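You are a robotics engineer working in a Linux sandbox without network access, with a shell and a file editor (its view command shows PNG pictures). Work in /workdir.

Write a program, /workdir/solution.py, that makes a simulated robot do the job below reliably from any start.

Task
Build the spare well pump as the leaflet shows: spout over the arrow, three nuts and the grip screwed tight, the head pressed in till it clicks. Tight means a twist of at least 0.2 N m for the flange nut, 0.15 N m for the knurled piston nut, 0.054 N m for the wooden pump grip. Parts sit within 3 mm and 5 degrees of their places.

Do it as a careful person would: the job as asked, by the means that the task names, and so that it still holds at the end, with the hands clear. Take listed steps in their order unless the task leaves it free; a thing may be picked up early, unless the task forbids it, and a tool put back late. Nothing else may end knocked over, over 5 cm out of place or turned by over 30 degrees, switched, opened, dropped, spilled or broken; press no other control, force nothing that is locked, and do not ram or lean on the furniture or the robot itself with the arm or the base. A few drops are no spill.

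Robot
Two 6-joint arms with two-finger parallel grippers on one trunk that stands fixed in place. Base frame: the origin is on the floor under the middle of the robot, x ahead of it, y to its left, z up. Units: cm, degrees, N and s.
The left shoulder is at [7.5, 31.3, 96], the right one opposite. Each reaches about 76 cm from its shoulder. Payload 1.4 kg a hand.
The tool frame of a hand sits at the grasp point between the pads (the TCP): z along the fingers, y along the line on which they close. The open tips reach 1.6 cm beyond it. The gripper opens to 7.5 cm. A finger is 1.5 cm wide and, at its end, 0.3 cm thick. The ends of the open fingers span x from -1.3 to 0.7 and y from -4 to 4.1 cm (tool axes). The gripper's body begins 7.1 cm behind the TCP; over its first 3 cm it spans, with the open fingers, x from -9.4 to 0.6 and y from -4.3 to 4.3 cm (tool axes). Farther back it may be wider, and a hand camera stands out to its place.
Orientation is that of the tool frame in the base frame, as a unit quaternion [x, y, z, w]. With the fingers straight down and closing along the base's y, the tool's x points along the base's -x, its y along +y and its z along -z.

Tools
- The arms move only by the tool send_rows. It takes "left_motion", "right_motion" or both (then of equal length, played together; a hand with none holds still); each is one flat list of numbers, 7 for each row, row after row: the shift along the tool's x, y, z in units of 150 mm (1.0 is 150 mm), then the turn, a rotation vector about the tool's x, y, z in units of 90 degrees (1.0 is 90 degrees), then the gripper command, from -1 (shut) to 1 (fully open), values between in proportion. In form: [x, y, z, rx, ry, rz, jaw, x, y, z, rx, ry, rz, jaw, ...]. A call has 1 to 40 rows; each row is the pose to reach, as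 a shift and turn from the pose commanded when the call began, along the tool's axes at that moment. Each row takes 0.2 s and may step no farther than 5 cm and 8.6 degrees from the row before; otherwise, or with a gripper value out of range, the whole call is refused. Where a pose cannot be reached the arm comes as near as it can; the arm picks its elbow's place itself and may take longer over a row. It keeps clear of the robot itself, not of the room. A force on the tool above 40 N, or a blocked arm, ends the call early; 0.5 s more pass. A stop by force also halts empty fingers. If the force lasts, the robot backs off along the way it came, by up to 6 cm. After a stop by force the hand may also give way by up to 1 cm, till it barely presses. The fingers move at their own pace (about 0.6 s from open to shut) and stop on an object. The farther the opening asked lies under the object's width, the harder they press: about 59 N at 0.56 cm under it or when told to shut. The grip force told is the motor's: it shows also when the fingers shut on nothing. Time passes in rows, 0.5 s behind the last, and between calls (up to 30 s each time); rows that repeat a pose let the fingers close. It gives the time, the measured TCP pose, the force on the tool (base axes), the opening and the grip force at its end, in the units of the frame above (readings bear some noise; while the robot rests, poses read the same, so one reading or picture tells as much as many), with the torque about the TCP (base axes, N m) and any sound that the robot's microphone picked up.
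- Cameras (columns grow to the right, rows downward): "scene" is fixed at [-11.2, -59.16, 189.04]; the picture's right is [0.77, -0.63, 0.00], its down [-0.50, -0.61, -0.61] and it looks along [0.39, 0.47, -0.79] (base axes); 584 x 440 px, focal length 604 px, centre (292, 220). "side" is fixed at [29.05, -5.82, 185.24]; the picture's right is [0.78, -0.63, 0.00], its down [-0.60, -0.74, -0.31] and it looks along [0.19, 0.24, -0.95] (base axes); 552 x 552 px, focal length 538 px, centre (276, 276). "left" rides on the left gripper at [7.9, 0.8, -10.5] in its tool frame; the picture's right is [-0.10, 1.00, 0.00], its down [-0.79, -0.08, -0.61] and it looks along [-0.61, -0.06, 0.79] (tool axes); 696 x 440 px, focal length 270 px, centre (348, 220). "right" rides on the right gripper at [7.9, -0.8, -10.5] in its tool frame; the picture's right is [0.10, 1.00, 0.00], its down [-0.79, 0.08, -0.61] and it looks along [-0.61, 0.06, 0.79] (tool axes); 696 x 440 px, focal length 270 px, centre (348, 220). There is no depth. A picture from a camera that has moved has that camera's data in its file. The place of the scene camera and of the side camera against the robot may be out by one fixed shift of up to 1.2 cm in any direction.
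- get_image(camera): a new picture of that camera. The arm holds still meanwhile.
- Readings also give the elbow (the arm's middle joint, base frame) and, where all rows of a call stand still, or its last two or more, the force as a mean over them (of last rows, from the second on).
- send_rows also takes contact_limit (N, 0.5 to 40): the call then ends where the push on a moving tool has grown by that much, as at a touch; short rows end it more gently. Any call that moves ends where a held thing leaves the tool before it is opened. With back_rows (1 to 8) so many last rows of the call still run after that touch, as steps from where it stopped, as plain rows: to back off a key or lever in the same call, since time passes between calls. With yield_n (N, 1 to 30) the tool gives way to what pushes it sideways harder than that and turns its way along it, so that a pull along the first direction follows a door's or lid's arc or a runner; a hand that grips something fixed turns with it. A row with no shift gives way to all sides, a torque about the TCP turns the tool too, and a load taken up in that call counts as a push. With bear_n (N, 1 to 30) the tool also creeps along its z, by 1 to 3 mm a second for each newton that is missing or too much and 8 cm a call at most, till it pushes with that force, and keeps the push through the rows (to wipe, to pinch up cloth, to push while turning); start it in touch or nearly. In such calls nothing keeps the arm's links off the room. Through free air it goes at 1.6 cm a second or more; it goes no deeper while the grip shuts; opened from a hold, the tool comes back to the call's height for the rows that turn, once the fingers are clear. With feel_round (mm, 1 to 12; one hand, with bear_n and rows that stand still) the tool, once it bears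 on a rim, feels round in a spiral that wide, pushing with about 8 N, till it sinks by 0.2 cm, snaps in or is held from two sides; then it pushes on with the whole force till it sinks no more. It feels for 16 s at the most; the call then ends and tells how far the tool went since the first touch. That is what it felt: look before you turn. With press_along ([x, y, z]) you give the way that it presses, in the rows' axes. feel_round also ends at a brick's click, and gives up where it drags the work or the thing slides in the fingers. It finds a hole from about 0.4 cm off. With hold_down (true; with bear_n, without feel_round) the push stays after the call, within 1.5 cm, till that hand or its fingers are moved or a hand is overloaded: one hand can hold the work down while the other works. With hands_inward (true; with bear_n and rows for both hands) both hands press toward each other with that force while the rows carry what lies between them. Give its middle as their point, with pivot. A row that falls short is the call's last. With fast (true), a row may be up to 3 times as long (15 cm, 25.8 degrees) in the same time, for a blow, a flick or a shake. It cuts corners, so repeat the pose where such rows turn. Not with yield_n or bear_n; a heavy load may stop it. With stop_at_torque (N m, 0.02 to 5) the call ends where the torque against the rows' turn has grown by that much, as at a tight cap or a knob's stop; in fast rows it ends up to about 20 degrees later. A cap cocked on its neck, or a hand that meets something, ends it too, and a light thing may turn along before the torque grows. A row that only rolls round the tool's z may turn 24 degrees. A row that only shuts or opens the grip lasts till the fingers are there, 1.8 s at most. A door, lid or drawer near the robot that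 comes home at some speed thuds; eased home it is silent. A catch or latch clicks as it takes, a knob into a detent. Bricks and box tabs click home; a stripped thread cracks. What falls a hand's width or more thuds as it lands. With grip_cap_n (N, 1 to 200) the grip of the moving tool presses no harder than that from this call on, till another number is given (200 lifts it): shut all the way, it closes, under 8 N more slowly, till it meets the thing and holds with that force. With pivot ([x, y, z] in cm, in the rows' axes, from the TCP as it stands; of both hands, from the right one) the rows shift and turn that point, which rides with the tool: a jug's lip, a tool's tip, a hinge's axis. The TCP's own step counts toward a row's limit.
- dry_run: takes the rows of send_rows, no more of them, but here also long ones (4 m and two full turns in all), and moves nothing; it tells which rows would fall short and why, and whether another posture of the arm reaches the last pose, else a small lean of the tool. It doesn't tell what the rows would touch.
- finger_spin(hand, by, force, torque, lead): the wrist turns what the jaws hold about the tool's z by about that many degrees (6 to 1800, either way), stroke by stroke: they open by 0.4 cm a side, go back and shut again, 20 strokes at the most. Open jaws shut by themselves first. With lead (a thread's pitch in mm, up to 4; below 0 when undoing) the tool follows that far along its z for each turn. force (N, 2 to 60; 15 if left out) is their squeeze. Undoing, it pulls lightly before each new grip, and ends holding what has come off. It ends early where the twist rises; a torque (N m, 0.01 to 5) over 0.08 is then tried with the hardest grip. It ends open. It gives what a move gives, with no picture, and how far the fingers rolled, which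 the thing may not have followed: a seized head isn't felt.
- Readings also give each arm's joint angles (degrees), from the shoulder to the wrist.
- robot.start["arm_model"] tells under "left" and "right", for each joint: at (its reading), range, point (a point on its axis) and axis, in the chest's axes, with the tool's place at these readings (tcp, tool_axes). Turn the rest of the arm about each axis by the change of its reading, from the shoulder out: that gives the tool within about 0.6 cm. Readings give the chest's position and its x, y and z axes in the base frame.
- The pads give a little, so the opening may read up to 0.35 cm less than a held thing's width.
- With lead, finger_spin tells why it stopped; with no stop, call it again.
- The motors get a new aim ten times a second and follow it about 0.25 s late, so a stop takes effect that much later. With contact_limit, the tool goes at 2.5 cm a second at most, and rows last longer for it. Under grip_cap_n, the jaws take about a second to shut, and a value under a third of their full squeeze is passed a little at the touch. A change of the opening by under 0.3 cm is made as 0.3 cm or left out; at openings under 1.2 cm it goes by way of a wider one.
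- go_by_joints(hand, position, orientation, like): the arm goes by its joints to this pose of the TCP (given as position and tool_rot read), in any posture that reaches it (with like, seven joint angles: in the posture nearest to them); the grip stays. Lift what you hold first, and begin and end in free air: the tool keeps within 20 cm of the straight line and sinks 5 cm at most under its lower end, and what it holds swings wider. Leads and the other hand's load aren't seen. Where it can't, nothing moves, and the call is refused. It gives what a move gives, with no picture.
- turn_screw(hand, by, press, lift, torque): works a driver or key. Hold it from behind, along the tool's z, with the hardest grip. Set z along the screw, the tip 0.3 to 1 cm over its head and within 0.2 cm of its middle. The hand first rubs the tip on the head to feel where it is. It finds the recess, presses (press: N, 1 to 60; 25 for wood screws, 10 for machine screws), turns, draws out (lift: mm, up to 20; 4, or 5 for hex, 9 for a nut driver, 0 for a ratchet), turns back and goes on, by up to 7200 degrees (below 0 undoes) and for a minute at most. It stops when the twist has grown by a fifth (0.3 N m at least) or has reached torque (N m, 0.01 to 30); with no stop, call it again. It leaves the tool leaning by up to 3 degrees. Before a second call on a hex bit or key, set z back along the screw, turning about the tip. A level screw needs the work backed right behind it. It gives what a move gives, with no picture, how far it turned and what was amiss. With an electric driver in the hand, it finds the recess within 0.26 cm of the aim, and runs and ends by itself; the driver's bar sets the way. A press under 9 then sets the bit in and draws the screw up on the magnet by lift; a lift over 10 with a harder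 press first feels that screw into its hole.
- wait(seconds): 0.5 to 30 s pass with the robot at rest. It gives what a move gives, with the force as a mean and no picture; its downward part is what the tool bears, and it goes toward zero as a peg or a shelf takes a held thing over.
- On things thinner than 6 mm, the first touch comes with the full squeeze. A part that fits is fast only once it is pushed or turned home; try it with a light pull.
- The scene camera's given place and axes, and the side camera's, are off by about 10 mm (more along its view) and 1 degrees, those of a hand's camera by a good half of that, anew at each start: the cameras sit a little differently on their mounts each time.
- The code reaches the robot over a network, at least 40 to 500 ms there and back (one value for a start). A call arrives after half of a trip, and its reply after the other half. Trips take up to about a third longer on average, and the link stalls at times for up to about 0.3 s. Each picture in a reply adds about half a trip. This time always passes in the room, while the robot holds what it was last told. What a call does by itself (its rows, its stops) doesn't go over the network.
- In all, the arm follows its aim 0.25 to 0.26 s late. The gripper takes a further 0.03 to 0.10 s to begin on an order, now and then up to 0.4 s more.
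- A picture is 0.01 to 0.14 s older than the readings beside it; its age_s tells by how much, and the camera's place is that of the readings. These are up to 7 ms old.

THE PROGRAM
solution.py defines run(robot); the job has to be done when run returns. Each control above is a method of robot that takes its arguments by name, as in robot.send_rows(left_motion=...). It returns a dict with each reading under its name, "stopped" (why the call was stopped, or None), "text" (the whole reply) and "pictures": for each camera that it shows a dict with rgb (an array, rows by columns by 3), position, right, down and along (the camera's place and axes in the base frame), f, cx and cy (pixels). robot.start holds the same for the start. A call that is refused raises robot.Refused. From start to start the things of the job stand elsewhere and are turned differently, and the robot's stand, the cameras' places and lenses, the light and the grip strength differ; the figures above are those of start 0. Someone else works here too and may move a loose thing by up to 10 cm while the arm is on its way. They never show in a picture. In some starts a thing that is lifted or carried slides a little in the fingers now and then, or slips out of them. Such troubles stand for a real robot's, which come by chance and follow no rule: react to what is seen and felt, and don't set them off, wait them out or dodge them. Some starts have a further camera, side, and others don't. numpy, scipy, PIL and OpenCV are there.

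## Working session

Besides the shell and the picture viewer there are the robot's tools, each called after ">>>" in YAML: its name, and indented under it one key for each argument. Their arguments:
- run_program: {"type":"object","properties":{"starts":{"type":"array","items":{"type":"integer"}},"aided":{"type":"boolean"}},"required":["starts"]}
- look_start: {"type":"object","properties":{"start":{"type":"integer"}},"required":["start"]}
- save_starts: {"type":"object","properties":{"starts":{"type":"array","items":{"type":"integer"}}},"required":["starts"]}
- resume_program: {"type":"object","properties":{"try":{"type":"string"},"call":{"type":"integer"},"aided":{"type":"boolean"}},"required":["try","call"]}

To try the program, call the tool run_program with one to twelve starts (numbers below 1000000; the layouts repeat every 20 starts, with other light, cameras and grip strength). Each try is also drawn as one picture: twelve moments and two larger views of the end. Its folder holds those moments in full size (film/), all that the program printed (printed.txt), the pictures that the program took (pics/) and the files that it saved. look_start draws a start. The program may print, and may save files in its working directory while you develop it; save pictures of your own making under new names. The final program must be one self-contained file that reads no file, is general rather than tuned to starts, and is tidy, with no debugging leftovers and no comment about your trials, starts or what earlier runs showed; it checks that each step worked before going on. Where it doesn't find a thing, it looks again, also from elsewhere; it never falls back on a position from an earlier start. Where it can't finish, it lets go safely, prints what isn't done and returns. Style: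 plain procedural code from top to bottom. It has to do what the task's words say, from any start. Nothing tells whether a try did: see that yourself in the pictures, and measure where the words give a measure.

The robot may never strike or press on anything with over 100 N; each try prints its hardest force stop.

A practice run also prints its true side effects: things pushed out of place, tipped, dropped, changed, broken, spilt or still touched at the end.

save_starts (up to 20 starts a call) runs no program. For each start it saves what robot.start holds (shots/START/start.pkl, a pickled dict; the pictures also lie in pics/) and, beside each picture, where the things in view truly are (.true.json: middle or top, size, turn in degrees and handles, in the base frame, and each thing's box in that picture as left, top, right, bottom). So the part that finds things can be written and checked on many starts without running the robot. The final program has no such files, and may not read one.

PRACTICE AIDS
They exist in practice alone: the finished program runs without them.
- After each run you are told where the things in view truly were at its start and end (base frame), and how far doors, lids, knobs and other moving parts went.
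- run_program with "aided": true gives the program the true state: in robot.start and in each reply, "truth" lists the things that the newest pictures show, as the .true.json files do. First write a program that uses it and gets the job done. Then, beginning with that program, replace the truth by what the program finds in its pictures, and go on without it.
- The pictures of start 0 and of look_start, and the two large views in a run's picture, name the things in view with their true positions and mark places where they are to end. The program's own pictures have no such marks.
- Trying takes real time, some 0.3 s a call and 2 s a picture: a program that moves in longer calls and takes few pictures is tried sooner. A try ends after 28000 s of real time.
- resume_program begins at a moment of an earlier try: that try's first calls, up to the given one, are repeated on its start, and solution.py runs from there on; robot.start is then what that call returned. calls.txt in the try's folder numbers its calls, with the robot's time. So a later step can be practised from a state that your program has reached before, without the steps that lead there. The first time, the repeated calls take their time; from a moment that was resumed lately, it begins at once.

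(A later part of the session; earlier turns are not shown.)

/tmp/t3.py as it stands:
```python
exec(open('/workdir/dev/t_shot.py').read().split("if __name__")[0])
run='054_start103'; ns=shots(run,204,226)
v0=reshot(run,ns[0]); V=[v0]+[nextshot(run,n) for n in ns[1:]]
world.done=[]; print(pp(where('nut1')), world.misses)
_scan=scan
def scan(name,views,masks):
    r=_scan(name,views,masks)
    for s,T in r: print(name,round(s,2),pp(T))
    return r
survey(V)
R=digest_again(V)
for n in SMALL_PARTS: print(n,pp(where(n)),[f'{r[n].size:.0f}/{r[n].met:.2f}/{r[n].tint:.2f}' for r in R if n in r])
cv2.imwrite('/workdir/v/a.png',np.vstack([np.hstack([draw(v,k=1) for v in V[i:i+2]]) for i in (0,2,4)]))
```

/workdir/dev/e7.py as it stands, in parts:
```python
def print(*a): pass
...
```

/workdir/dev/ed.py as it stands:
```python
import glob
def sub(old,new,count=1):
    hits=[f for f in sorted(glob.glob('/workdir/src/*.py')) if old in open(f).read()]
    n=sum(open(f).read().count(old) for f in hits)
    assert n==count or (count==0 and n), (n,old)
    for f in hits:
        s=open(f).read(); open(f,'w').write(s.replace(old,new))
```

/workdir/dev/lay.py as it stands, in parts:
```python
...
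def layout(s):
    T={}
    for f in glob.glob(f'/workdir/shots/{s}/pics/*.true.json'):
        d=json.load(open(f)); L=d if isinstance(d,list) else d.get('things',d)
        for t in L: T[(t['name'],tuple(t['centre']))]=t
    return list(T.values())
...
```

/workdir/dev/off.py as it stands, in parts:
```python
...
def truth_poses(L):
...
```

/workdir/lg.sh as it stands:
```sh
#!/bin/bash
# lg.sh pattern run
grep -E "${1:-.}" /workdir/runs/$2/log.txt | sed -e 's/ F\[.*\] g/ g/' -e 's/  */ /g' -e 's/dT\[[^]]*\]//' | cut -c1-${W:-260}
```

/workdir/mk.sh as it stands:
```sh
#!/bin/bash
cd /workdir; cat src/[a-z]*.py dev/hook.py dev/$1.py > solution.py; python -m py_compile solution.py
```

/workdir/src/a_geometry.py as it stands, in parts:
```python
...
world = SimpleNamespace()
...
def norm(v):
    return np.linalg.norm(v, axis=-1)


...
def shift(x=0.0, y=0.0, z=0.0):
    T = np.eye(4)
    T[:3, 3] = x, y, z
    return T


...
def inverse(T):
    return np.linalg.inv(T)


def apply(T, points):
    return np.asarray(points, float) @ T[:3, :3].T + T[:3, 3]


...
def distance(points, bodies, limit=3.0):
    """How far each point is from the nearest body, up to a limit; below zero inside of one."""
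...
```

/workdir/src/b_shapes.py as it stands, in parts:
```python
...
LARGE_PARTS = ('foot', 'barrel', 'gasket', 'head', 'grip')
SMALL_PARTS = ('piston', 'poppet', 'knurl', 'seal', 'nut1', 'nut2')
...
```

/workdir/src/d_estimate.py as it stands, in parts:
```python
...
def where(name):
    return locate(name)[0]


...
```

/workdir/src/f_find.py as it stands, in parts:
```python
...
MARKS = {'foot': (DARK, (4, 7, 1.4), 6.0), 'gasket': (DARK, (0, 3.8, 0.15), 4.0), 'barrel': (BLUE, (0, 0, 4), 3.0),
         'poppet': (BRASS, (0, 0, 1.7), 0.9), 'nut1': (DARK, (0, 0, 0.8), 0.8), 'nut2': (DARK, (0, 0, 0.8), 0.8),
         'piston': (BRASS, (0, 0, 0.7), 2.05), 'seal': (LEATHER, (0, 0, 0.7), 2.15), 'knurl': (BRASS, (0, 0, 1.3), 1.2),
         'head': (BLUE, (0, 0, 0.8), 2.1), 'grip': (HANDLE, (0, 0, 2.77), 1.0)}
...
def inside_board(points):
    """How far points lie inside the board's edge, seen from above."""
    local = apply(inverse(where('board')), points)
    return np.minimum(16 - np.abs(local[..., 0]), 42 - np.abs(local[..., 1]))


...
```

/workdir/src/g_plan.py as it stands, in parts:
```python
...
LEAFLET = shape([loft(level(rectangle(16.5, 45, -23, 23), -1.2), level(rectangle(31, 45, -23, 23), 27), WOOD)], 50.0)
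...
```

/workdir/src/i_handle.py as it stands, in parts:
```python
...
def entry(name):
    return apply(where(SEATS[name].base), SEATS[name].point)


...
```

```bash
cd /workdir/dev; cat > /tmp/e2.py <<'EOF'
from ed import sub
sub("""    spots = spots[inside_board(spots) > (-2 if base >= 3 else -20)]
""","""    spots = spots[inside_board(spots) > (-2 if base >= 3 else -20)]
    spots = spots[distance(spots, [(LEAFLET, where('board') @ shift(x=2))]) > 0]
""")
sub('''    """Finds those of the named parts that the views show, the clearest one first, and tells which they are."""
''','''    """Finds those of the named parts that the views show, the clearest one first, and tells which they are.

    A place where a part has just failed to fit counts for less.
    """
''')
sub("""    entries = sorted(((score, name, T) for name in names for score, T in scan(name, views, masks)), key=lambda e: -e[0])
    found = {}
    for score, name, T in entries:
        if score > 0.35 and name not in found and distance(apply(T, [MARKS[name][1]]), found.values())[0] > 0.5:
""","""    entries = [(score - 0.15 * (name in world.frames and norm((T - where(name))[:3, 3]) < 1), name, T)
               for name in names for score, T in scan(name, views, masks) if score > 0.35]
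    found = {}
    for _, name, T in sorted(entries, key=lambda entry: -entry[0]):
        if name not in found and distance(apply(T, [MARKS[name][1]]), found.values())[0] > 0.5:
""")
sub("(LARGE_PARTS, LARGE_PARTS, SMALL_PARTS):","(LARGE_PARTS, LARGE_PARTS, SMALL_PARTS, SMALL_PARTS):")
EOF
PYTHONPATH=. python /tmp/e2.py; grep -n "def distance" -A22 ../src/a_geometry.py; OMP_NUM_THREADS=1 python /tmp/t3.py 2>&1 | tail -40; python - <<'EOF'
from off import *
from lay import layout
for s in range(20):
    TP=truth_poses(layout(s)); B=inverse(TP['board'][0])
    print(s,[(n,(B@TP[n][0])[:2,3].round(1).tolist()) for n in TP if (B@TP[n][0])[0,3]>13])
EOF
```

```text
175:def distance(points, bodies, limit=3.0):
176-    """How far each point is from the nearest body, up to a limit; below zero inside of one."""
177-    result = np.full(len(points), limit)
178-    for body, T in bodies:
179-        for solid in body.solids:
180-            away = points - apply(T, solid.middle)
181-            near = np.nonzero(np.einsum('ij,ij->i', away, away) < (solid.radius + limit) ** 2)[0]
182-            if len(near):
183-                local = (points[near] - T[:3, 3]) @ T[:3, :3]
184-                result[near] = np.minimum(result[near], (local @ solid.normals.T - solid.offsets).max(1))
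185-    return result
(77.87 16.82 72.03 tilt0.0@-172 yaw-0.4) Counter({'nut1': 18, 'foot': 0, 'barrel': 0, 'gasket': 0, 'head': 0, 'grip': 0, 'piston': 0, 'poppet': 0, 'knurl': 0, 'seal': 0, 'nut2': 0})
nut1 0.59 (43.07 10.38 73.20 tilt0.0@0 yaw0.0)
nut1 0.34 (43.13 58.44 72.00 tilt0.0@0 yaw0.0)
nut1 0.34 (43.02 58.09 72.00 tilt0.0@0 yaw0.0)
nut1 0.26 (47.44 61.38 72.00 tilt0.0@0 yaw0.0)
nut1 0.23 (38.14 51.31 72.00 tilt0.0@0 yaw0.0)
nut1 0.21 (35.75 0.55 72.00 tilt0.0@0 yaw0.0)
nut1 0.17 (34.85 -8.43 72.00 tilt0.0@0 yaw0.0)
nut1 0.11 (38.11 60.41 72.00 tilt0.0@0 yaw0.0)
piston (69.90 -26.66 73.17 tilt1.1@18 yaw-1.7) ['7/0.42/0.03', '62/0.80/0.98', '154/0.94/0.85', '186/0.96/0.94', '247/0.97/0.97', '13/1.00/0.31', '214/0.94/0.96']
poppet (50.10 3.41 75.27 tilt0.8@162 yaw49.9) []
knurl (46.64 -18.82 73.25 tilt0.1@55 yaw-4.2) ['57/0.90/0.90', '56/0.89/0.80', '91/0.91/0.92', '90/0.95/0.93', '78/0.79/0.44', '120/0.79/0.41', '79/0.99/0.99', '110/0.99/0.99']
seal (55.29 -40.57 72.73 tilt25.7@-86 yaw-90.1) ['33/1.00/0.92', '33/1.00/0.93', '28/0.59/0.56', '33/0.70/0.61', '112/0.85/0.85', '67/0.71/0.82', '97/0.85/0.79', '119/0.90/0.81']
nut1 (42.80 10.26 73.24 tilt0.0@-159 yaw0.9) ['80/0.95/0.05', '113/0.98/0.09', '81/0.97/0.23', '92/0.99/0.53', '73/0.94/0.80', '87/0.94/0.65', '83/0.99/0.87', '115/0.99/0.74']
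nut2 (52.32 19.01 73.24 tilt0.2@-29 yaw33.0) ['72/0.89/0.02', '103/0.99/0.05', '77/0.99/0.06', '117/0.99/0.04', '38/0.80/0.65', '17/0.94/0.76', '55/0.93/0.77', '81/1.00/0.59']
0 []
1 [('seal', [14.3, -26.3])]
2 []
3 []
4 []
5 []
6 []
7 []
8 []
9 []
10 []
11 []
12 []
13 [('knurl', [13.3, -34.3])]
14 []
15 []
16 []
17 [('seal', [13.4, -26.1])]
18 []
19 []
```

```bash
cd /workdir/dev; PYTHONPATH=. python - <<'EOF'
from ed import sub
sub("where('board') @ shift(x=2))]) > 0]","where('board') @ shift(x=1))]) > 0]")
EOF
sed -i 's/^v0=reshot(run,ns\[0\]);/v0=reshot(run,ns[0]); world.wood.clear(); paint(v0);/' /tmp/t3.py; OMP_NUM_THREADS=1 python /tmp/t3.py 2>&1 | tail -8; (OMP_NUM_THREADS=1 timeout 550 python t_find.py > /tmp/tf.txt 2>&1 &) ; sleep 1
```

```text
nut1 0.21 (38.09 60.77 72.00 tilt0.0@0 yaw0.0)
nut1 0.25 (50.33 62.10 72.00 tilt0.0@0 yaw0.0)
piston (69.91 -26.63 73.08 tilt0.2@-4 yaw-1.1) ['9/0.46/0.20', '75/0.86/0.99', '145/0.95/0.80', '162/0.96/0.90', '219/0.96/0.96', '10/1.00/0.36', '219/0.97/0.93']
poppet (50.09 3.43 75.24 tilt0.6@170 yaw50.0) []
knurl (46.62 -18.81 73.25 tilt0.1@57 yaw-4.3) ['57/0.90/0.98', '54/0.95/0.81', '90/0.91/0.98', '89/0.93/0.92', '78/0.79/0.43', '120/0.78/0.41', '79/0.99/0.99', '110/0.99/0.99']
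seal (55.28 -40.55 72.72 tilt25.8@-86 yaw-90.4) ['33/1.00/0.80', '33/1.00/0.90', '29/0.70/0.54', '34/0.68/0.40', '112/0.86/0.86', '68/0.83/0.79', '97/0.86/0.79', '121/0.90/0.81']
nut1 (42.77 10.27 73.24 tilt0.0@-148 yaw1.4) ['80/0.97/0.82', '113/0.99/0.73', '81/0.97/0.80', '92/0.99/0.99', '73/0.94/0.80', '87/0.94/0.65', '83/0.99/0.87', '115/1.00/0.74']
nut2 (52.31 19.03 73.24 tilt0.2@-29 yaw33.0) ['69/0.92/0.37', '102/1.00/0.49', '77/0.99/0.63', '116/1.00/0.77', '39/0.85/0.63', '17/0.94/0.76', '55/0.93/0.78', '81/1.00/0.59']
```

View /workdir/v/a.png

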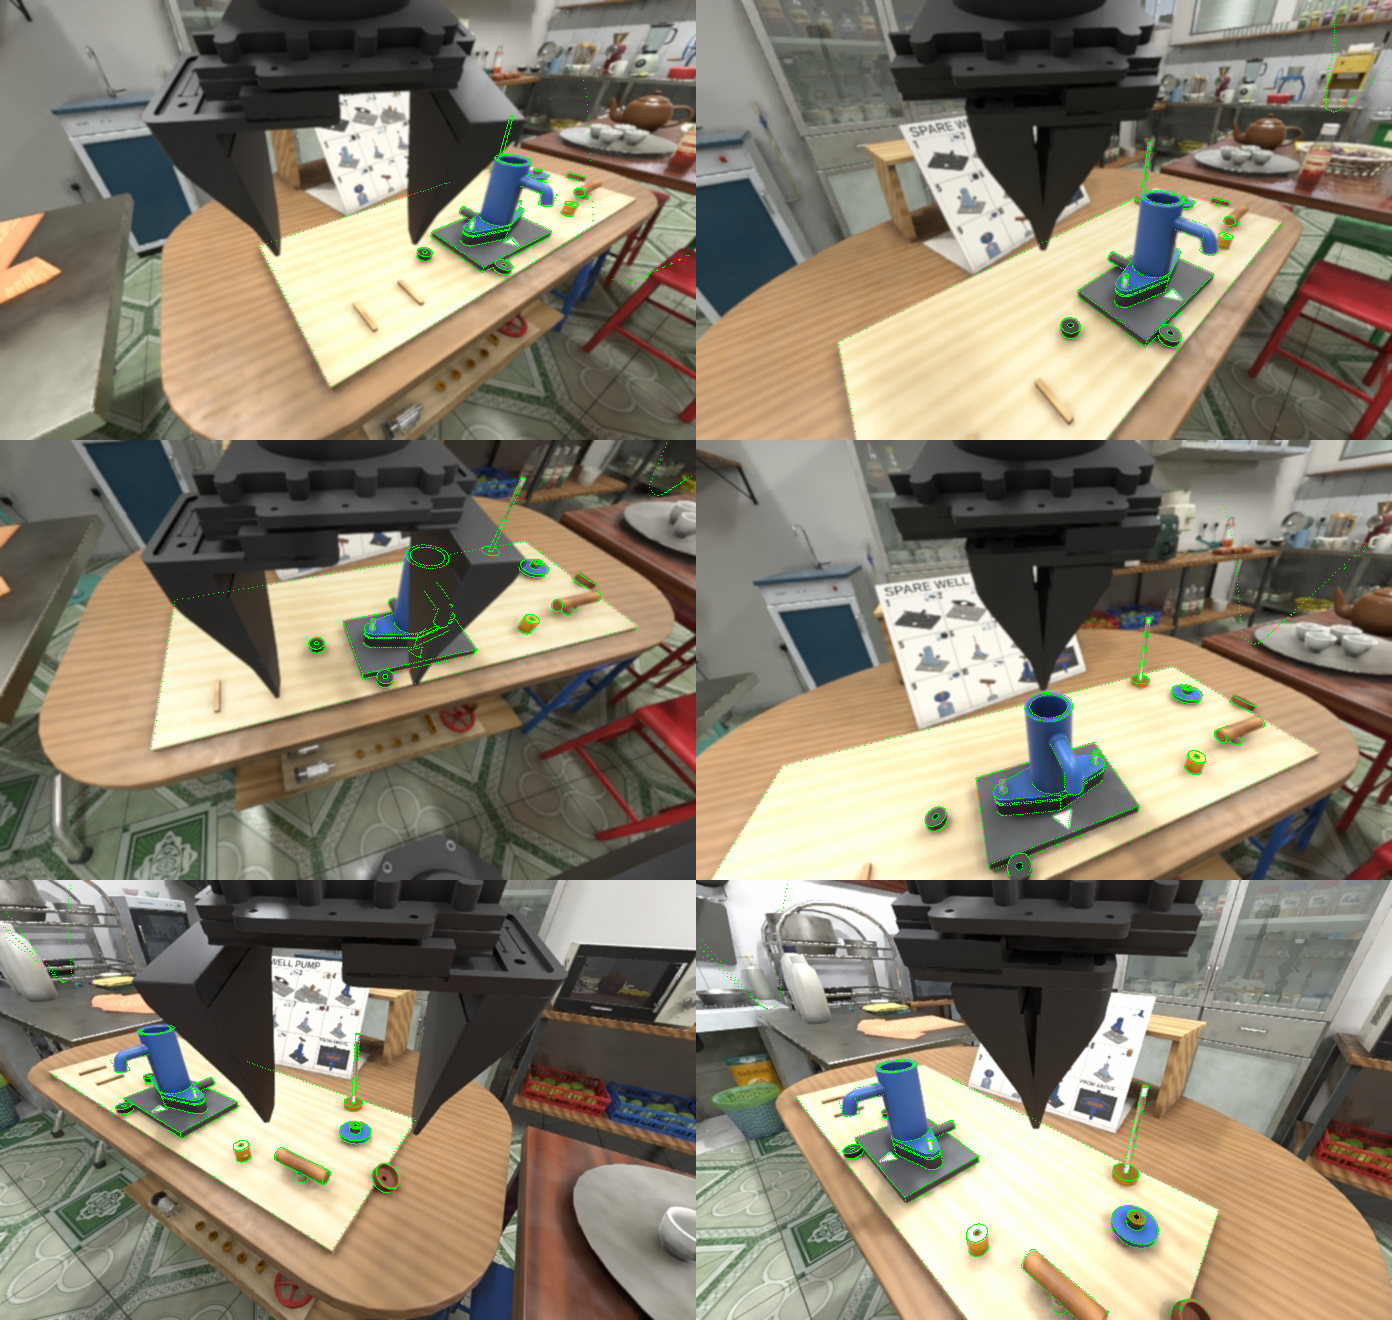

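```bash
sleep 330; grep -v "^     lens" /tmp/tf.txt | cut -c1-260
```

```text
1 2+18+0s  foo 0.17/y-0 gas 0.05 bar 0.06/y0 pop 0.11 nut 0.06 nut 0.08 pis 0.09 sea 0.07 knu 0.07 hea 0.04 gri 0.66
     poor: []
12 2+21+0s  foo 0.18/y-0 gas 0.08 bar 0.08/y0 pop 0.11 nut 0.10 nut 0.09 pis 0.14 sea 0.14/t39v36 knu 0.11 hea 0.06 gri 1.06
     poor: [(0, 'grip', 0.49, 0.61), (15, 'grip', 0.49, 0.41)]
7 2+17+0s  foo 0.18/y-0 gas 0.07 bar 0.06/y0 pop 0.09 nut 0.07 nut 0.08 pis 0.11 sea 0.30/t35v24 knu 0.07 hea 0.06 gri 0.09
     poor: []
20 1+11+0s  foo 0.11/y0 gas 0.14 bar 0.05/y0 pop 0.17 nut 0.11 nut 0.09 pis 0.06 sea 0.10 knu 0.07 hea 0.10 gri 0.05
     poor: []
22 1+11+0s  foo 0.22/y0 gas 0.08 bar 0.06/y0 pop 0.13 nut 0.12 nut 0.10 pis 0.13 sea 0.06 knu 0.15/t89v90 hea 0.08 gri 0.11
     poor: []
23 1+11+0s  foo 0.23/y0 gas 0.12 bar 0.05/y0 pop 0.11 nut 0.11 nut 0.11 pis 0.12 sea 0.05/t28v28 knu 0.12 hea 0.09 gri 0.12
     poor: []
26 1+11+0s  foo 0.07/y-0 gas 0.08 bar 0.08/y-0 pop 0.13 nut 0.15 nut 0.15 pis 0.21 sea 0.21 knu 0.18 hea 0.19 gri 0.23
     poor: []
27 1+12+0s  foo 0.22/y-0 gas 0.10 bar 0.05/y0 pop 0.12 nut 0.10 nut 0.12 pis 0.13 sea 0.09/t24v24 knu 0.09 hea 0.07 gri 0.14
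     poor: []
29 1+11+0s  foo 0.23/y-0 gas 0.34 bar 0.28/y-0 pop 0.19 nut 0.03 nut 0.19 pis 1.05/t92v97 sea 0.35 knu 0.13 hea 0.15 gri 0.26
     poor: []
30 1+11+0s  foo 0.23/y0 gas 0.27 bar 0.13/y0 pop 0.22 nut 0.12 nut 0.22 pis 0.29 sea 0.03/t33v33 knu 0.09 hea 0.08 gri 0.17
     poor: []
33 1+12+0s  foo 0.25/y-1 gas 0.36 bar 0.33/y0 pop 0.25 nut 0.12 nut 0.09 pis 0.16 sea 0.45 knu 0.26 hea 0.25 gri 0.22
     poor: []
34 1+11+0s  foo 0.22/y0 gas 0.12 bar 0.09/y0 pop 0.10 nut 0.10 nut 0.09 pis 0.10 sea 0.17/t26v23 knu 0.10 hea 0.06 gri 0.08
     poor: []
35 1+11+0s  foo 0.26/y-0 gas 0.19 bar 0.30/y-1 pop 0.20 nut 0.18 nut 0.17 pis 0.18 sea 0.19/t29v28 knu 0.17/t91v90 hea 0.13 gri 0.11
     poor: [(1, 'seal', 0.29, 0.85)]
37 1+11+0s  foo 0.20/y0 gas 0.11 bar 0.07/y-0 pop 0.15 nut 0.12 nut 0.13 pis 0.12 sea 0.10 knu 0.11 hea 0.11 gri 0.08
     poor: []
39 1+11+0s  foo 0.24/y-0 gas 0.33 bar 0.25/y0 pop 0.21 nut 0.15 nut 0.14 pis 0.36/t96v96 sea 0.07 knu 0.14 hea 0.15 gri 0.16
     poor: []
```

```bash
cd /workdir; ./mk.sh x7; cp -r src v/src_old_7
```

```text
(no output)
```

>>> run_program:
  starts: [104,107,108,110]

```text
start 104: the program ran to its end; ended at 137 s after 71 calls; force stops 0; side effects: none; picture: runs/057_start104/film.png
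truly, at the start (base frame, cm): pump foot middle [61.7, -0.5, 76.4], turned -73.0 degrees; rubber gasket middle [47.0, 31.0, 74.1], turned -90.0 degrees; brass poppet middle [39.4, -8.7, 73.6], turned 2.0 degrees; pump barrel middle [60.4, 31.0, 79.4], turned -90.0 degrees; pump piston middle [45.1, -17.6, 81.4], turned 127.0 degrees; leather seal middle [41.8, 7.4, 73.9], turned 167.0 degrees; flange nut middle [47.1, 10.0, 74.0], turned 89.0 degrees; flange nut middle [49.0, -1.8, 74.0], turned -14.0 degrees; knurled piston nut middle [68.4, 15.3, 74.5], turned 78.0 degrees; pump head middle [61.0, -32.0, 74.6], turned -90.0 degrees; wooden pump grip middle [48.0, -30.0, 75.1], turned -90.0 degrees; pump board middle [57.0, 2.0, 73.2], turned -90.0 degrees
truly, at the end (base frame, cm): pump foot middle [61.7, -0.5, 76.4], turned -73.0 degrees; rubber gasket middle [47.0, 31.0, 74.1], turned -90.0 degrees; brass poppet middle [39.4, -8.7, 73.6], turned 2.0 degrees; pump barrel middle [60.4, 31.0, 79.4], turned -90.0 degrees; pump piston middle [44.8, -17.2, 81.4], turned 131.0 degrees; leather seal middle [41.8, 7.4, 73.9], turned 167.0 degrees; flange nut middle [47.1, 10.0, 74.0], turned 89.0 degrees; flange nut middle [49.0, -1.8, 74.0], turned -14.0 degrees; knurled piston nut middle [68.4, 15.3, 74.5], turned 78.0 degrees; pump head middle [61.0, -32.0, 74.6], turned -90.0 degrees; wooden pump grip middle [48.0, -30.0, 75.1], turned -90.0 degrees; pump board middle [57.0, 2.0, 73.2], turned -90.0 degrees
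While trying to bring the foot within reach: the piston has slipped out of the left hand.
dev: stop after Trouble('the piston has slipped out of the left hand')
t 137 calls 71 real 262

start 107: the program ran to its end; ended at 1286 s after 972 calls; force stops 0; side effects: spare pump head is still touched; picture: runs/057_start107/film.png
truly, at the start (base frame, cm): pump foot middle [58.6, 17.0, 76.4], turned -90.0 degrees; rubber gasket middle [42.0, 46.0, 74.1], turned -90.0 degrees; brass poppet middle [42.0, 5.8, 74.8], turned -38.0 degrees; pump barrel middle [55.4, 46.0, 79.4], turned -90.0 degrees; pump piston middle [55.2, 0.5, 81.4], turned 87.0 degrees; leather seal middle [49.8, -26.2, 73.4], turned 11.0 degrees; flange nut middle [46.8, 22.1, 74.0], turned 30.0 degrees; flange nut middle [45.2, 12.3, 74.0], turned -179.0 degrees; knurled piston nut middle [54.0, 33.9, 74.5], turned -145.0 degrees; pump head middle [56.0, -17.0, 74.6], turned -90.0 degrees; wooden pump grip middle [43.0, -15.0, 75.1], turned -90.0 degrees; pump board middle [52.0, 17.0, 73.2], turned -90.0 degrees
truly, at the end (base frame, cm): pump foot middle [51.8, 6.8, 76.4], turned -90.0 degrees; rubber gasket middle [51.1, 6.8, 76.9], turned 90.0 degrees; brass poppet middle [51.1, 6.8, 76.8], turned -92.0 degrees; pump barrel middle [48.6, 6.7, 83.3], turned -91.0 degrees; pump piston middle [51.1, 6.8, 87.5], turned -21.0 degrees; leather seal middle [51.1, 6.7, 81.4], turned 86.0 degrees; flange nut middle [51.2, 13.4, 78.7], turned -107.0 degrees; flange nut middle [51.2, 0.2, 78.7], turned 127.0 degrees; knurled piston nut middle [51.1, 6.8, 82.3], turned 11.0 degrees; pump head middle [50.7, 7.5, 97.8], turned -149.0 degrees; wooden pump grip middle [43.0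, -15.0, 75.1], turned -90.0 degrees; pump board middle [52.0, 17.0, 73.2], turned -90.0 degrees; pump leaflet middle [82.9, 15.2, 85.3], turned -99.0 degrees
While trying to press the head in: the head does not go in.
dev: stop after Trouble('the head does not go in')
t 1286 calls 972 real 3419

start 108: the program ran to its end; ended at 1037 s after 627 calls; force stops 0; side effects: spare pump cup on the floor; picture: runs/057_start108/film.png
truly, at the start (base frame, cm): pump foot middle [61.7, 18.5, 76.4], turned -90.0 degrees; rubber gasket middle [45.0, 47.4, 74.1], turned -90.0 degrees; brass poppet middle [40.0, 4.0, 74.8], turned 146.0 degrees; pump barrel middle [58.4, 47.5, 79.4], turned -90.0 degrees; pump piston middle [62.4, 3.4, 81.4], turned -59.0 degrees; leather seal middle [38.5, 18.2, 73.7], turned -62.0 degrees; flange nut middle [50.5, 21.7, 74.0], turned 102.0 degrees; flange nut middle [49.0, 11.9, 74.0], turned -36.0 degrees; knurled piston nut middle [54.7, 35.5, 74.5], turned 131.0 degrees; pump head middle [59.1, -15.5, 74.6], turned -90.0 degrees; wooden pump grip middle [46.1, -13.6, 75.1], turned -90.0 degrees; pump board middle [55.1, 18.5, 73.2], turned -90.0 degrees
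truly, at the end (base frame, cm): pump foot middle [51.5, 6.7, 76.4], turned -88.0 degrees; rubber gasket middle [50.8, 6.7, 76.9], turned 92.0 degrees; brass poppet middle [50.8, 6.6, 76.8], turned 92.0 degrees; pump barrel middle [48.2, 6.7, 83.3], turned -88.0 degrees; pump piston middle [50.8, 6.7, 87.5], turned -95.0 degrees; leather seal middle [17.6, 22.3, 0.7], turned -39.0 degrees; flange nut middle [51.1, 0.1, 78.7], turned 66.0 degrees; flange nut middle [50.6, 13.3, 78.7], turned -132.0 degrees; knurled piston nut middle [54.7, 35.4, 74.5], turned 131.0 degrees; pump head middle [59.1, -15.6, 74.6], turned -90.0 degrees; wooden pump grip middle [46.1, -13.6, 75.1], turned -90.0 degrees; pump board middle [55.0, 18.4, 73.2], turned -90.0 degrees
While trying to put the seal on: the seal is not to be seen.
While trying to put the seal on: the seal is not to be seen.
While trying to put the seal on: the seal is not to be seen.
While trying to put the seal on: the seal is not to be seen.
While trying to put the seal on: the seal is not to be seen.
While trying to put the seal on: the seal is not to be seen.
Not done: put the seal on; put the knurled nut on; tighten the knurled nut; press the head in; screw the grip on.
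t 1037 calls 627 real 2275

start 110: the program ran to its end; ended at 769 s after 438 calls; force stops 0; side effects: none; picture: runs/057_start110/film.png
truly, at the start (base frame, cm): pump foot middle [57.3, 18.0, 76.4], turned -90.0 degrees; rubber gasket middle [40.6, 47.0, 74.1], turned -90.0 degrees; brass poppet middle [51.7, 34.4, 74.8], turned -67.0 degrees; pump barrel middle [54.0, 47.0, 79.4], turned -90.0 degrees; pump piston middle [39.1, 24.0, 81.4], turned 35.0 degrees; leather seal middle [51.4, -24.5, 73.7], turned 3.0 degrees; flange nut middle [47.2, 9.5, 74.0], turned -12.0 degrees; flange nut middle [45.7, 24.1, 74.0], turned -146.0 degrees; knurled piston nut middle [61.8, 2.6, 74.5], turned 172.0 degrees; pump head middle [54.7, -16.0, 74.6], turned -90.0 degrees; wooden pump grip middle [41.7, -14.0, 75.1], turned -90.0 degrees; pump board middle [50.7, 18.0, 73.2], turned -90.0 degrees
truly, at the end (base frame, cm): pump foot middle [52.4, 5.5, 76.4], turned -91.0 degrees; rubber gasket middle [51.7, 5.4, 76.9], turned 88.0 degrees; brass poppet middle [51.8, 5.5, 76.8], turned -89.0 degrees; pump barrel middle [41.9, 34.1, 77.1], turned -136.0 degrees; pump piston middle [38.9, 13.3, 74.5], turned -6.0 degrees; leather seal middle [51.4, -24.7, 73.7], turned 3.0 degrees; flange nut middle [38.2, 3.2, 74.0], turned -120.0 degrees; flange nut middle [45.6, 22.7, 74.0], turned -151.0 degrees; knurled piston nut middle [50.4, -5.7, 74.5], turned 139.0 degrees; pump head middle [54.6, -16.1, 74.6], turned -90.0 degrees; wooden pump grip middle [41.6, -14.1, 75.1], turned -90.0 degrees; pump board middle [50.6, 17.9, 73.2], turned -90.0 degrees; pump leaflet middle [81.8, 13.2, 85.3], turned -82.0 degrees
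While trying to bring the foot within reach: the piston is not to be seen.
While trying to put the poppet in: the poppet is not between the fingers.
While trying to set the barrel on: the barrel does not go in.
While trying to set the barrel on: the barrel is not where it should be.
While trying to set the barrel on: the barrel is not to be seen.
dev: stop after Trouble('the poppet is not where it should be')
t 769 calls 438 real 1906
```

```bash
cd /workdir; W=230 ./lg.sh "." 057_start104 | tail -75
```

```text
>>>> bring the foot within reach
>> reach left piston (45.27 -17.85 88.48 h-88.6 p70.1 r-0.0)
>> park right
>> watch left
#24 t58 l n15 (45.32 -14.08 80.06 h-89.9 p50.1 r0.2) lag[ 0.07 -0.39 0.2 ] [-0.1 -0.2 0.2] g7.49/0.0 
#25 t59 l n1 (45.11 -13.49 79.58 h-89.9 p49.7 r-0.3) lag[-0.14 0.21 -0.31] [0.3 0.2 0.1] g7.49/0.0 
#26 look l  boar:340/100 head:217/94 foot:187/57 grip:100/90 pist:538/96 popp:641/95 left:255/99 |
>> expect piston 538/0.96/0.94
#27 t61 l n3 (45.12 -13.81 89.40 h-89.2 p69.7 r-0.3) lag[-0. 0.3 -0.48] [ 0.5 0.1 -0.1] g2.61/0.1 
#28 t63 l n1 (45.23 -14.04 89.89 h-88.9 p70.3 r-0.4) lag[0.07 0.05 0.04] [-0.2 0.3 0.1] g2.61/0.1 
#29 look l  boar:213/100 head:116/90 pist:366/98 left:241/82 |
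>> expect piston 366/0.98/1.00
#30 t65 l n2 (45.06 -16.40 89.31 h-89.3 p70.6 r-0.1) lag[-0.15 0.04 0.31] [-0.5 -0.1 -0.3] g2.61/0.1 
#31 look l  boar:166/100 pist:397/98 left:241/86 |
#32 t67 l n1 (45.19 -17.83 88.83 h-89.7 p70.6 r-0.2) lag[-0.04 0.03 0.34] [-0.5 -0. -0.1] g2.61/0.0 
#33 t68 l n1 (45.28 -17.86 88.61 h-89.7 p70.3 r-0.0) lag[-0. 0.02 0.43] [-0.7 -0.1 -0.2] g2.61/0.1 
#34 t69 l n1 (45.26 -17.85 88.55 h-89.8 p70.4 r-0.1) lag[-0.01 0.02 0.43] [-0.8 -0.1 -0.4] g2.61/0.0 
#35 t70 l n3 (45.22 -17.80 88.38 h-89.5 p70.0 r-0.1) lag[-0.05 0.07 0.26] [-0.4 -0.1 -0. ] g0.7/55.5 {'grip_cap_n': 200} 
!!!! Trouble('the piston has slipped out of the left hand') ['place_foot', 'move_aside', 'pick', 'go', 'play', '<genexpr>', 'send', 'send']
>> free_hands 
#37 t74 l n2 (45.56 -17.96 92.41 h-89.8 p71.1 r1.0) lag[-0.19 0.31 -0.94] [1.6 1.6 0.3] g1.4/0.1 {'grip_cap_n': 200} 
#38 t75 l n3 (45.34 -14.07 92.83 h-89.4 p69.7 r-0.5) lag[-0.15 0.1 -0.91] [1.4 1.4 0.4] g1.4/0.1 
>> park right
>> park left
#39 t79 l n15 (26.73 38.14 101.79 h-9.3 p18.5 r0.8) lag[-0.3 0.19 0.79] [1.2 1.4 0.5] g1.4/0.0 
#40 t80 l n1 (26.94 37.86 101.04 h-9.9 p19.5 r0.2) lag[-0.05 -0.13 0.05] [0.2 0.4 0.1] g1.4/0.1 
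#41 t82 l n3 (36.03 43.82 98.94 h-25.1 p19.9 r0.5) lag[ 0.04 -0.17 -0.05] [ 0.5 -0.1 -0.1] g7.49/0.0 
#43 t86 l n5 (43.82 29.73 98.09 h-35.3 p24.8 r0.0) lag[-0.17 -0.27 0.09] [ 0.2 0.1 -0.3] g0.0/43.0 
#45 t89 l n5 (29.90 19.74 98.23 h-10.3 p0.4 r0.4) lag[-0.09 -0.26 0.23] [ 0.4 -0. -0.3] g7.45/0.1 
#47 t92 l n4 (37.88 7.76 102.00 h-15.2 p24.8 r0.4) lag[-0.11 -0.24 0. ] [ 0.4 0.1 -0.2] g0.0/39.0 
>> park left
#49 t96 l n9 (27.12 37.96 101.27 h-10.2 p20.1 r0.4) lag[ 0.13 -0.03 0.28] [ 0.4 -0.2 -0.2] g0.0/39.1 
#50 t98 r n3 (35.73 -43.72 98.81 h25.1 p20.1 r0.2) lag[-0.29 0.29 -0.2 ] [0.3 0. 0. ] g7.49/0.1 
#51 t99 r n1 (36.16 -44.20 99.06 h25.0 p20.2 r-0.0) lag[ 0.14 -0.18 0.04] [ 0.1 -0.1 -0. ] g7.49/0.1 
#53 t102 r n4 (43.87 -30.08 98.09 h35.5 p24.9 r0.3) lag[-0.16 -0.07 0.09] [0.2 0.3 0.5] g0.0/43.8 
#55 t105 r n5 (30.00 -19.95 98.10 h10.3 p0.5 r0.1) lag[-0.03 0.04 0.09] [ 0.2 -0.4 0.3] g7.49/0.1 
#57 t108 r n4 (37.58 -7.91 102.13 h15.2 p25.1 r0.2) lag[-0.43 0.07 0.11] [0.1 0. 0.2] g0.0/42.6 
#58 t109 r n1 (38.18 -8.20 102.06 h14.8 p25.2 r0.1) lag[ 0.16 -0.21 0.04] [ 0.1 -0.1 -0.2] g0.0/43.1 
>> park right
#60 t113 r n8 (27.43 -38.33 100.98 h10.0 p20.3 r-0.4) lag[ 0.41 -0.32 -0.04] [-0.3 -0.3 0.1] g0.0/43.1 
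#61 t114 r n1 (26.95 -38.09 100.98 h10.0 p19.8 r0.0) lag[-0.07 -0.07 -0.02] [0. 0.2 0. ] g0.0/43.7 
>> search []
>> search []
>> search ['piston']
>> lay piston (45.11 -17.77 73.20 tilt0.0@0 yaw0.0)
>> search []
 foot (61.27 -1.18 73.29 tilt0.3@-93 yaw-162.3) None 
 gasket (47.16 30.50 73.86 tilt0.4@172 yaw0.0) None 
 barrel (63.09 30.50 73.20 tilt0.1@9 yaw-179.9) None 
 poppet (39.61 -9.21 72.11 tilt0.1@11 yaw-0.9) None 
 nut1 (49.17 -2.28 73.20 tilt0.1@6 yaw1.6) None 
 nut2 (47.27 9.51 73.19 tilt0.1@-7 yaw1.1) None 
 piston (45.09 -17.88 73.28 tilt0.1@19 yaw0.0) None 
 seal (41.92 6.90 73.19 tilt0.0@178 yaw-0.2) None 
 knurl (68.58 14.83 73.19 tilt0.1@160 yaw-0.1) None 
 head (61.18 -32.44 73.18 tilt0.5@131 yaw1.4) None 
 grip (48.19 -30.44 73.25 tilt0.2@-69 yaw-179.5) None 
== survey2 call 61 t 114 real 222
>>>> bring the foot within reach
>> reach left piston (45.12 -17.64 88.52 h-90.0 p70.0 r-0.1)
>> park right
>> watch left
#62 t126 l n15 (44.89 -13.25 79.94 h-89.7 p49.6 r-0.1) lag[-0.2 0.24 0.02] [0.4 0. 0.3] g7.49/0.0 
#63 look l  boar:337/100 head:225/87 foot:188/63 grip:97/89 pist:556/96 popp:623/97 left:255/95 |
>> expect piston 556/0.96/0.96
#64 t129 l n3 (45.07 -14.06 89.74 h-91.0 p69.7 r-0.6) lag[ 0.03 -0.14 -0.15] [ 0.5 0.2 -0.1] g2.57/0.1 
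#65 look l  boar:231/100 head:124/99 grip:68/85 pist:380/99 left:241/87 |
>> expect piston 380/0.99/1.00
#66 t131 l n2 (44.92 -16.44 89.07 h-91.0 p69.6 r-0.3) lag[-0.18 -0.22 0.03] [ 0.5 0. -0.2] g2.57/0.0 
#67 look l  boar:195/100 head:99/90 pist:409/98 left:241/93 |
#68 t133 l n1 (44.88 -17.87 88.47 h-91.2 p69.9 r-0.4) lag[-0.19 -0.24 -0.05] [ 0.2 0.2 -0.4] g2.57/0.0 
#69 t134 l n1 (45.07 -17.72 88.51 h-90.9 p69.9 r-0.3) lag[-0.19 -0.31 -0.06] [ 0.3 0.2 -0.5] g2.57/0.0 
#70 t136 l n3 (45.06 -17.67 88.47 h-90.6 p69.9 r-0.0) lag[-0.19 -0.26 -0.09] [ 0.3 0. -0.3] g0.7/55.9 {'grip_cap_n': 200} 
!!!! Trouble('the piston has slipped out of the left hand') ['place_foot', 'move_aside', 'pick', 'go', 'play', '<genexpr>', 'send', 'send']
dev: stop after Trouble('the piston has slipped out of the left hand')
```

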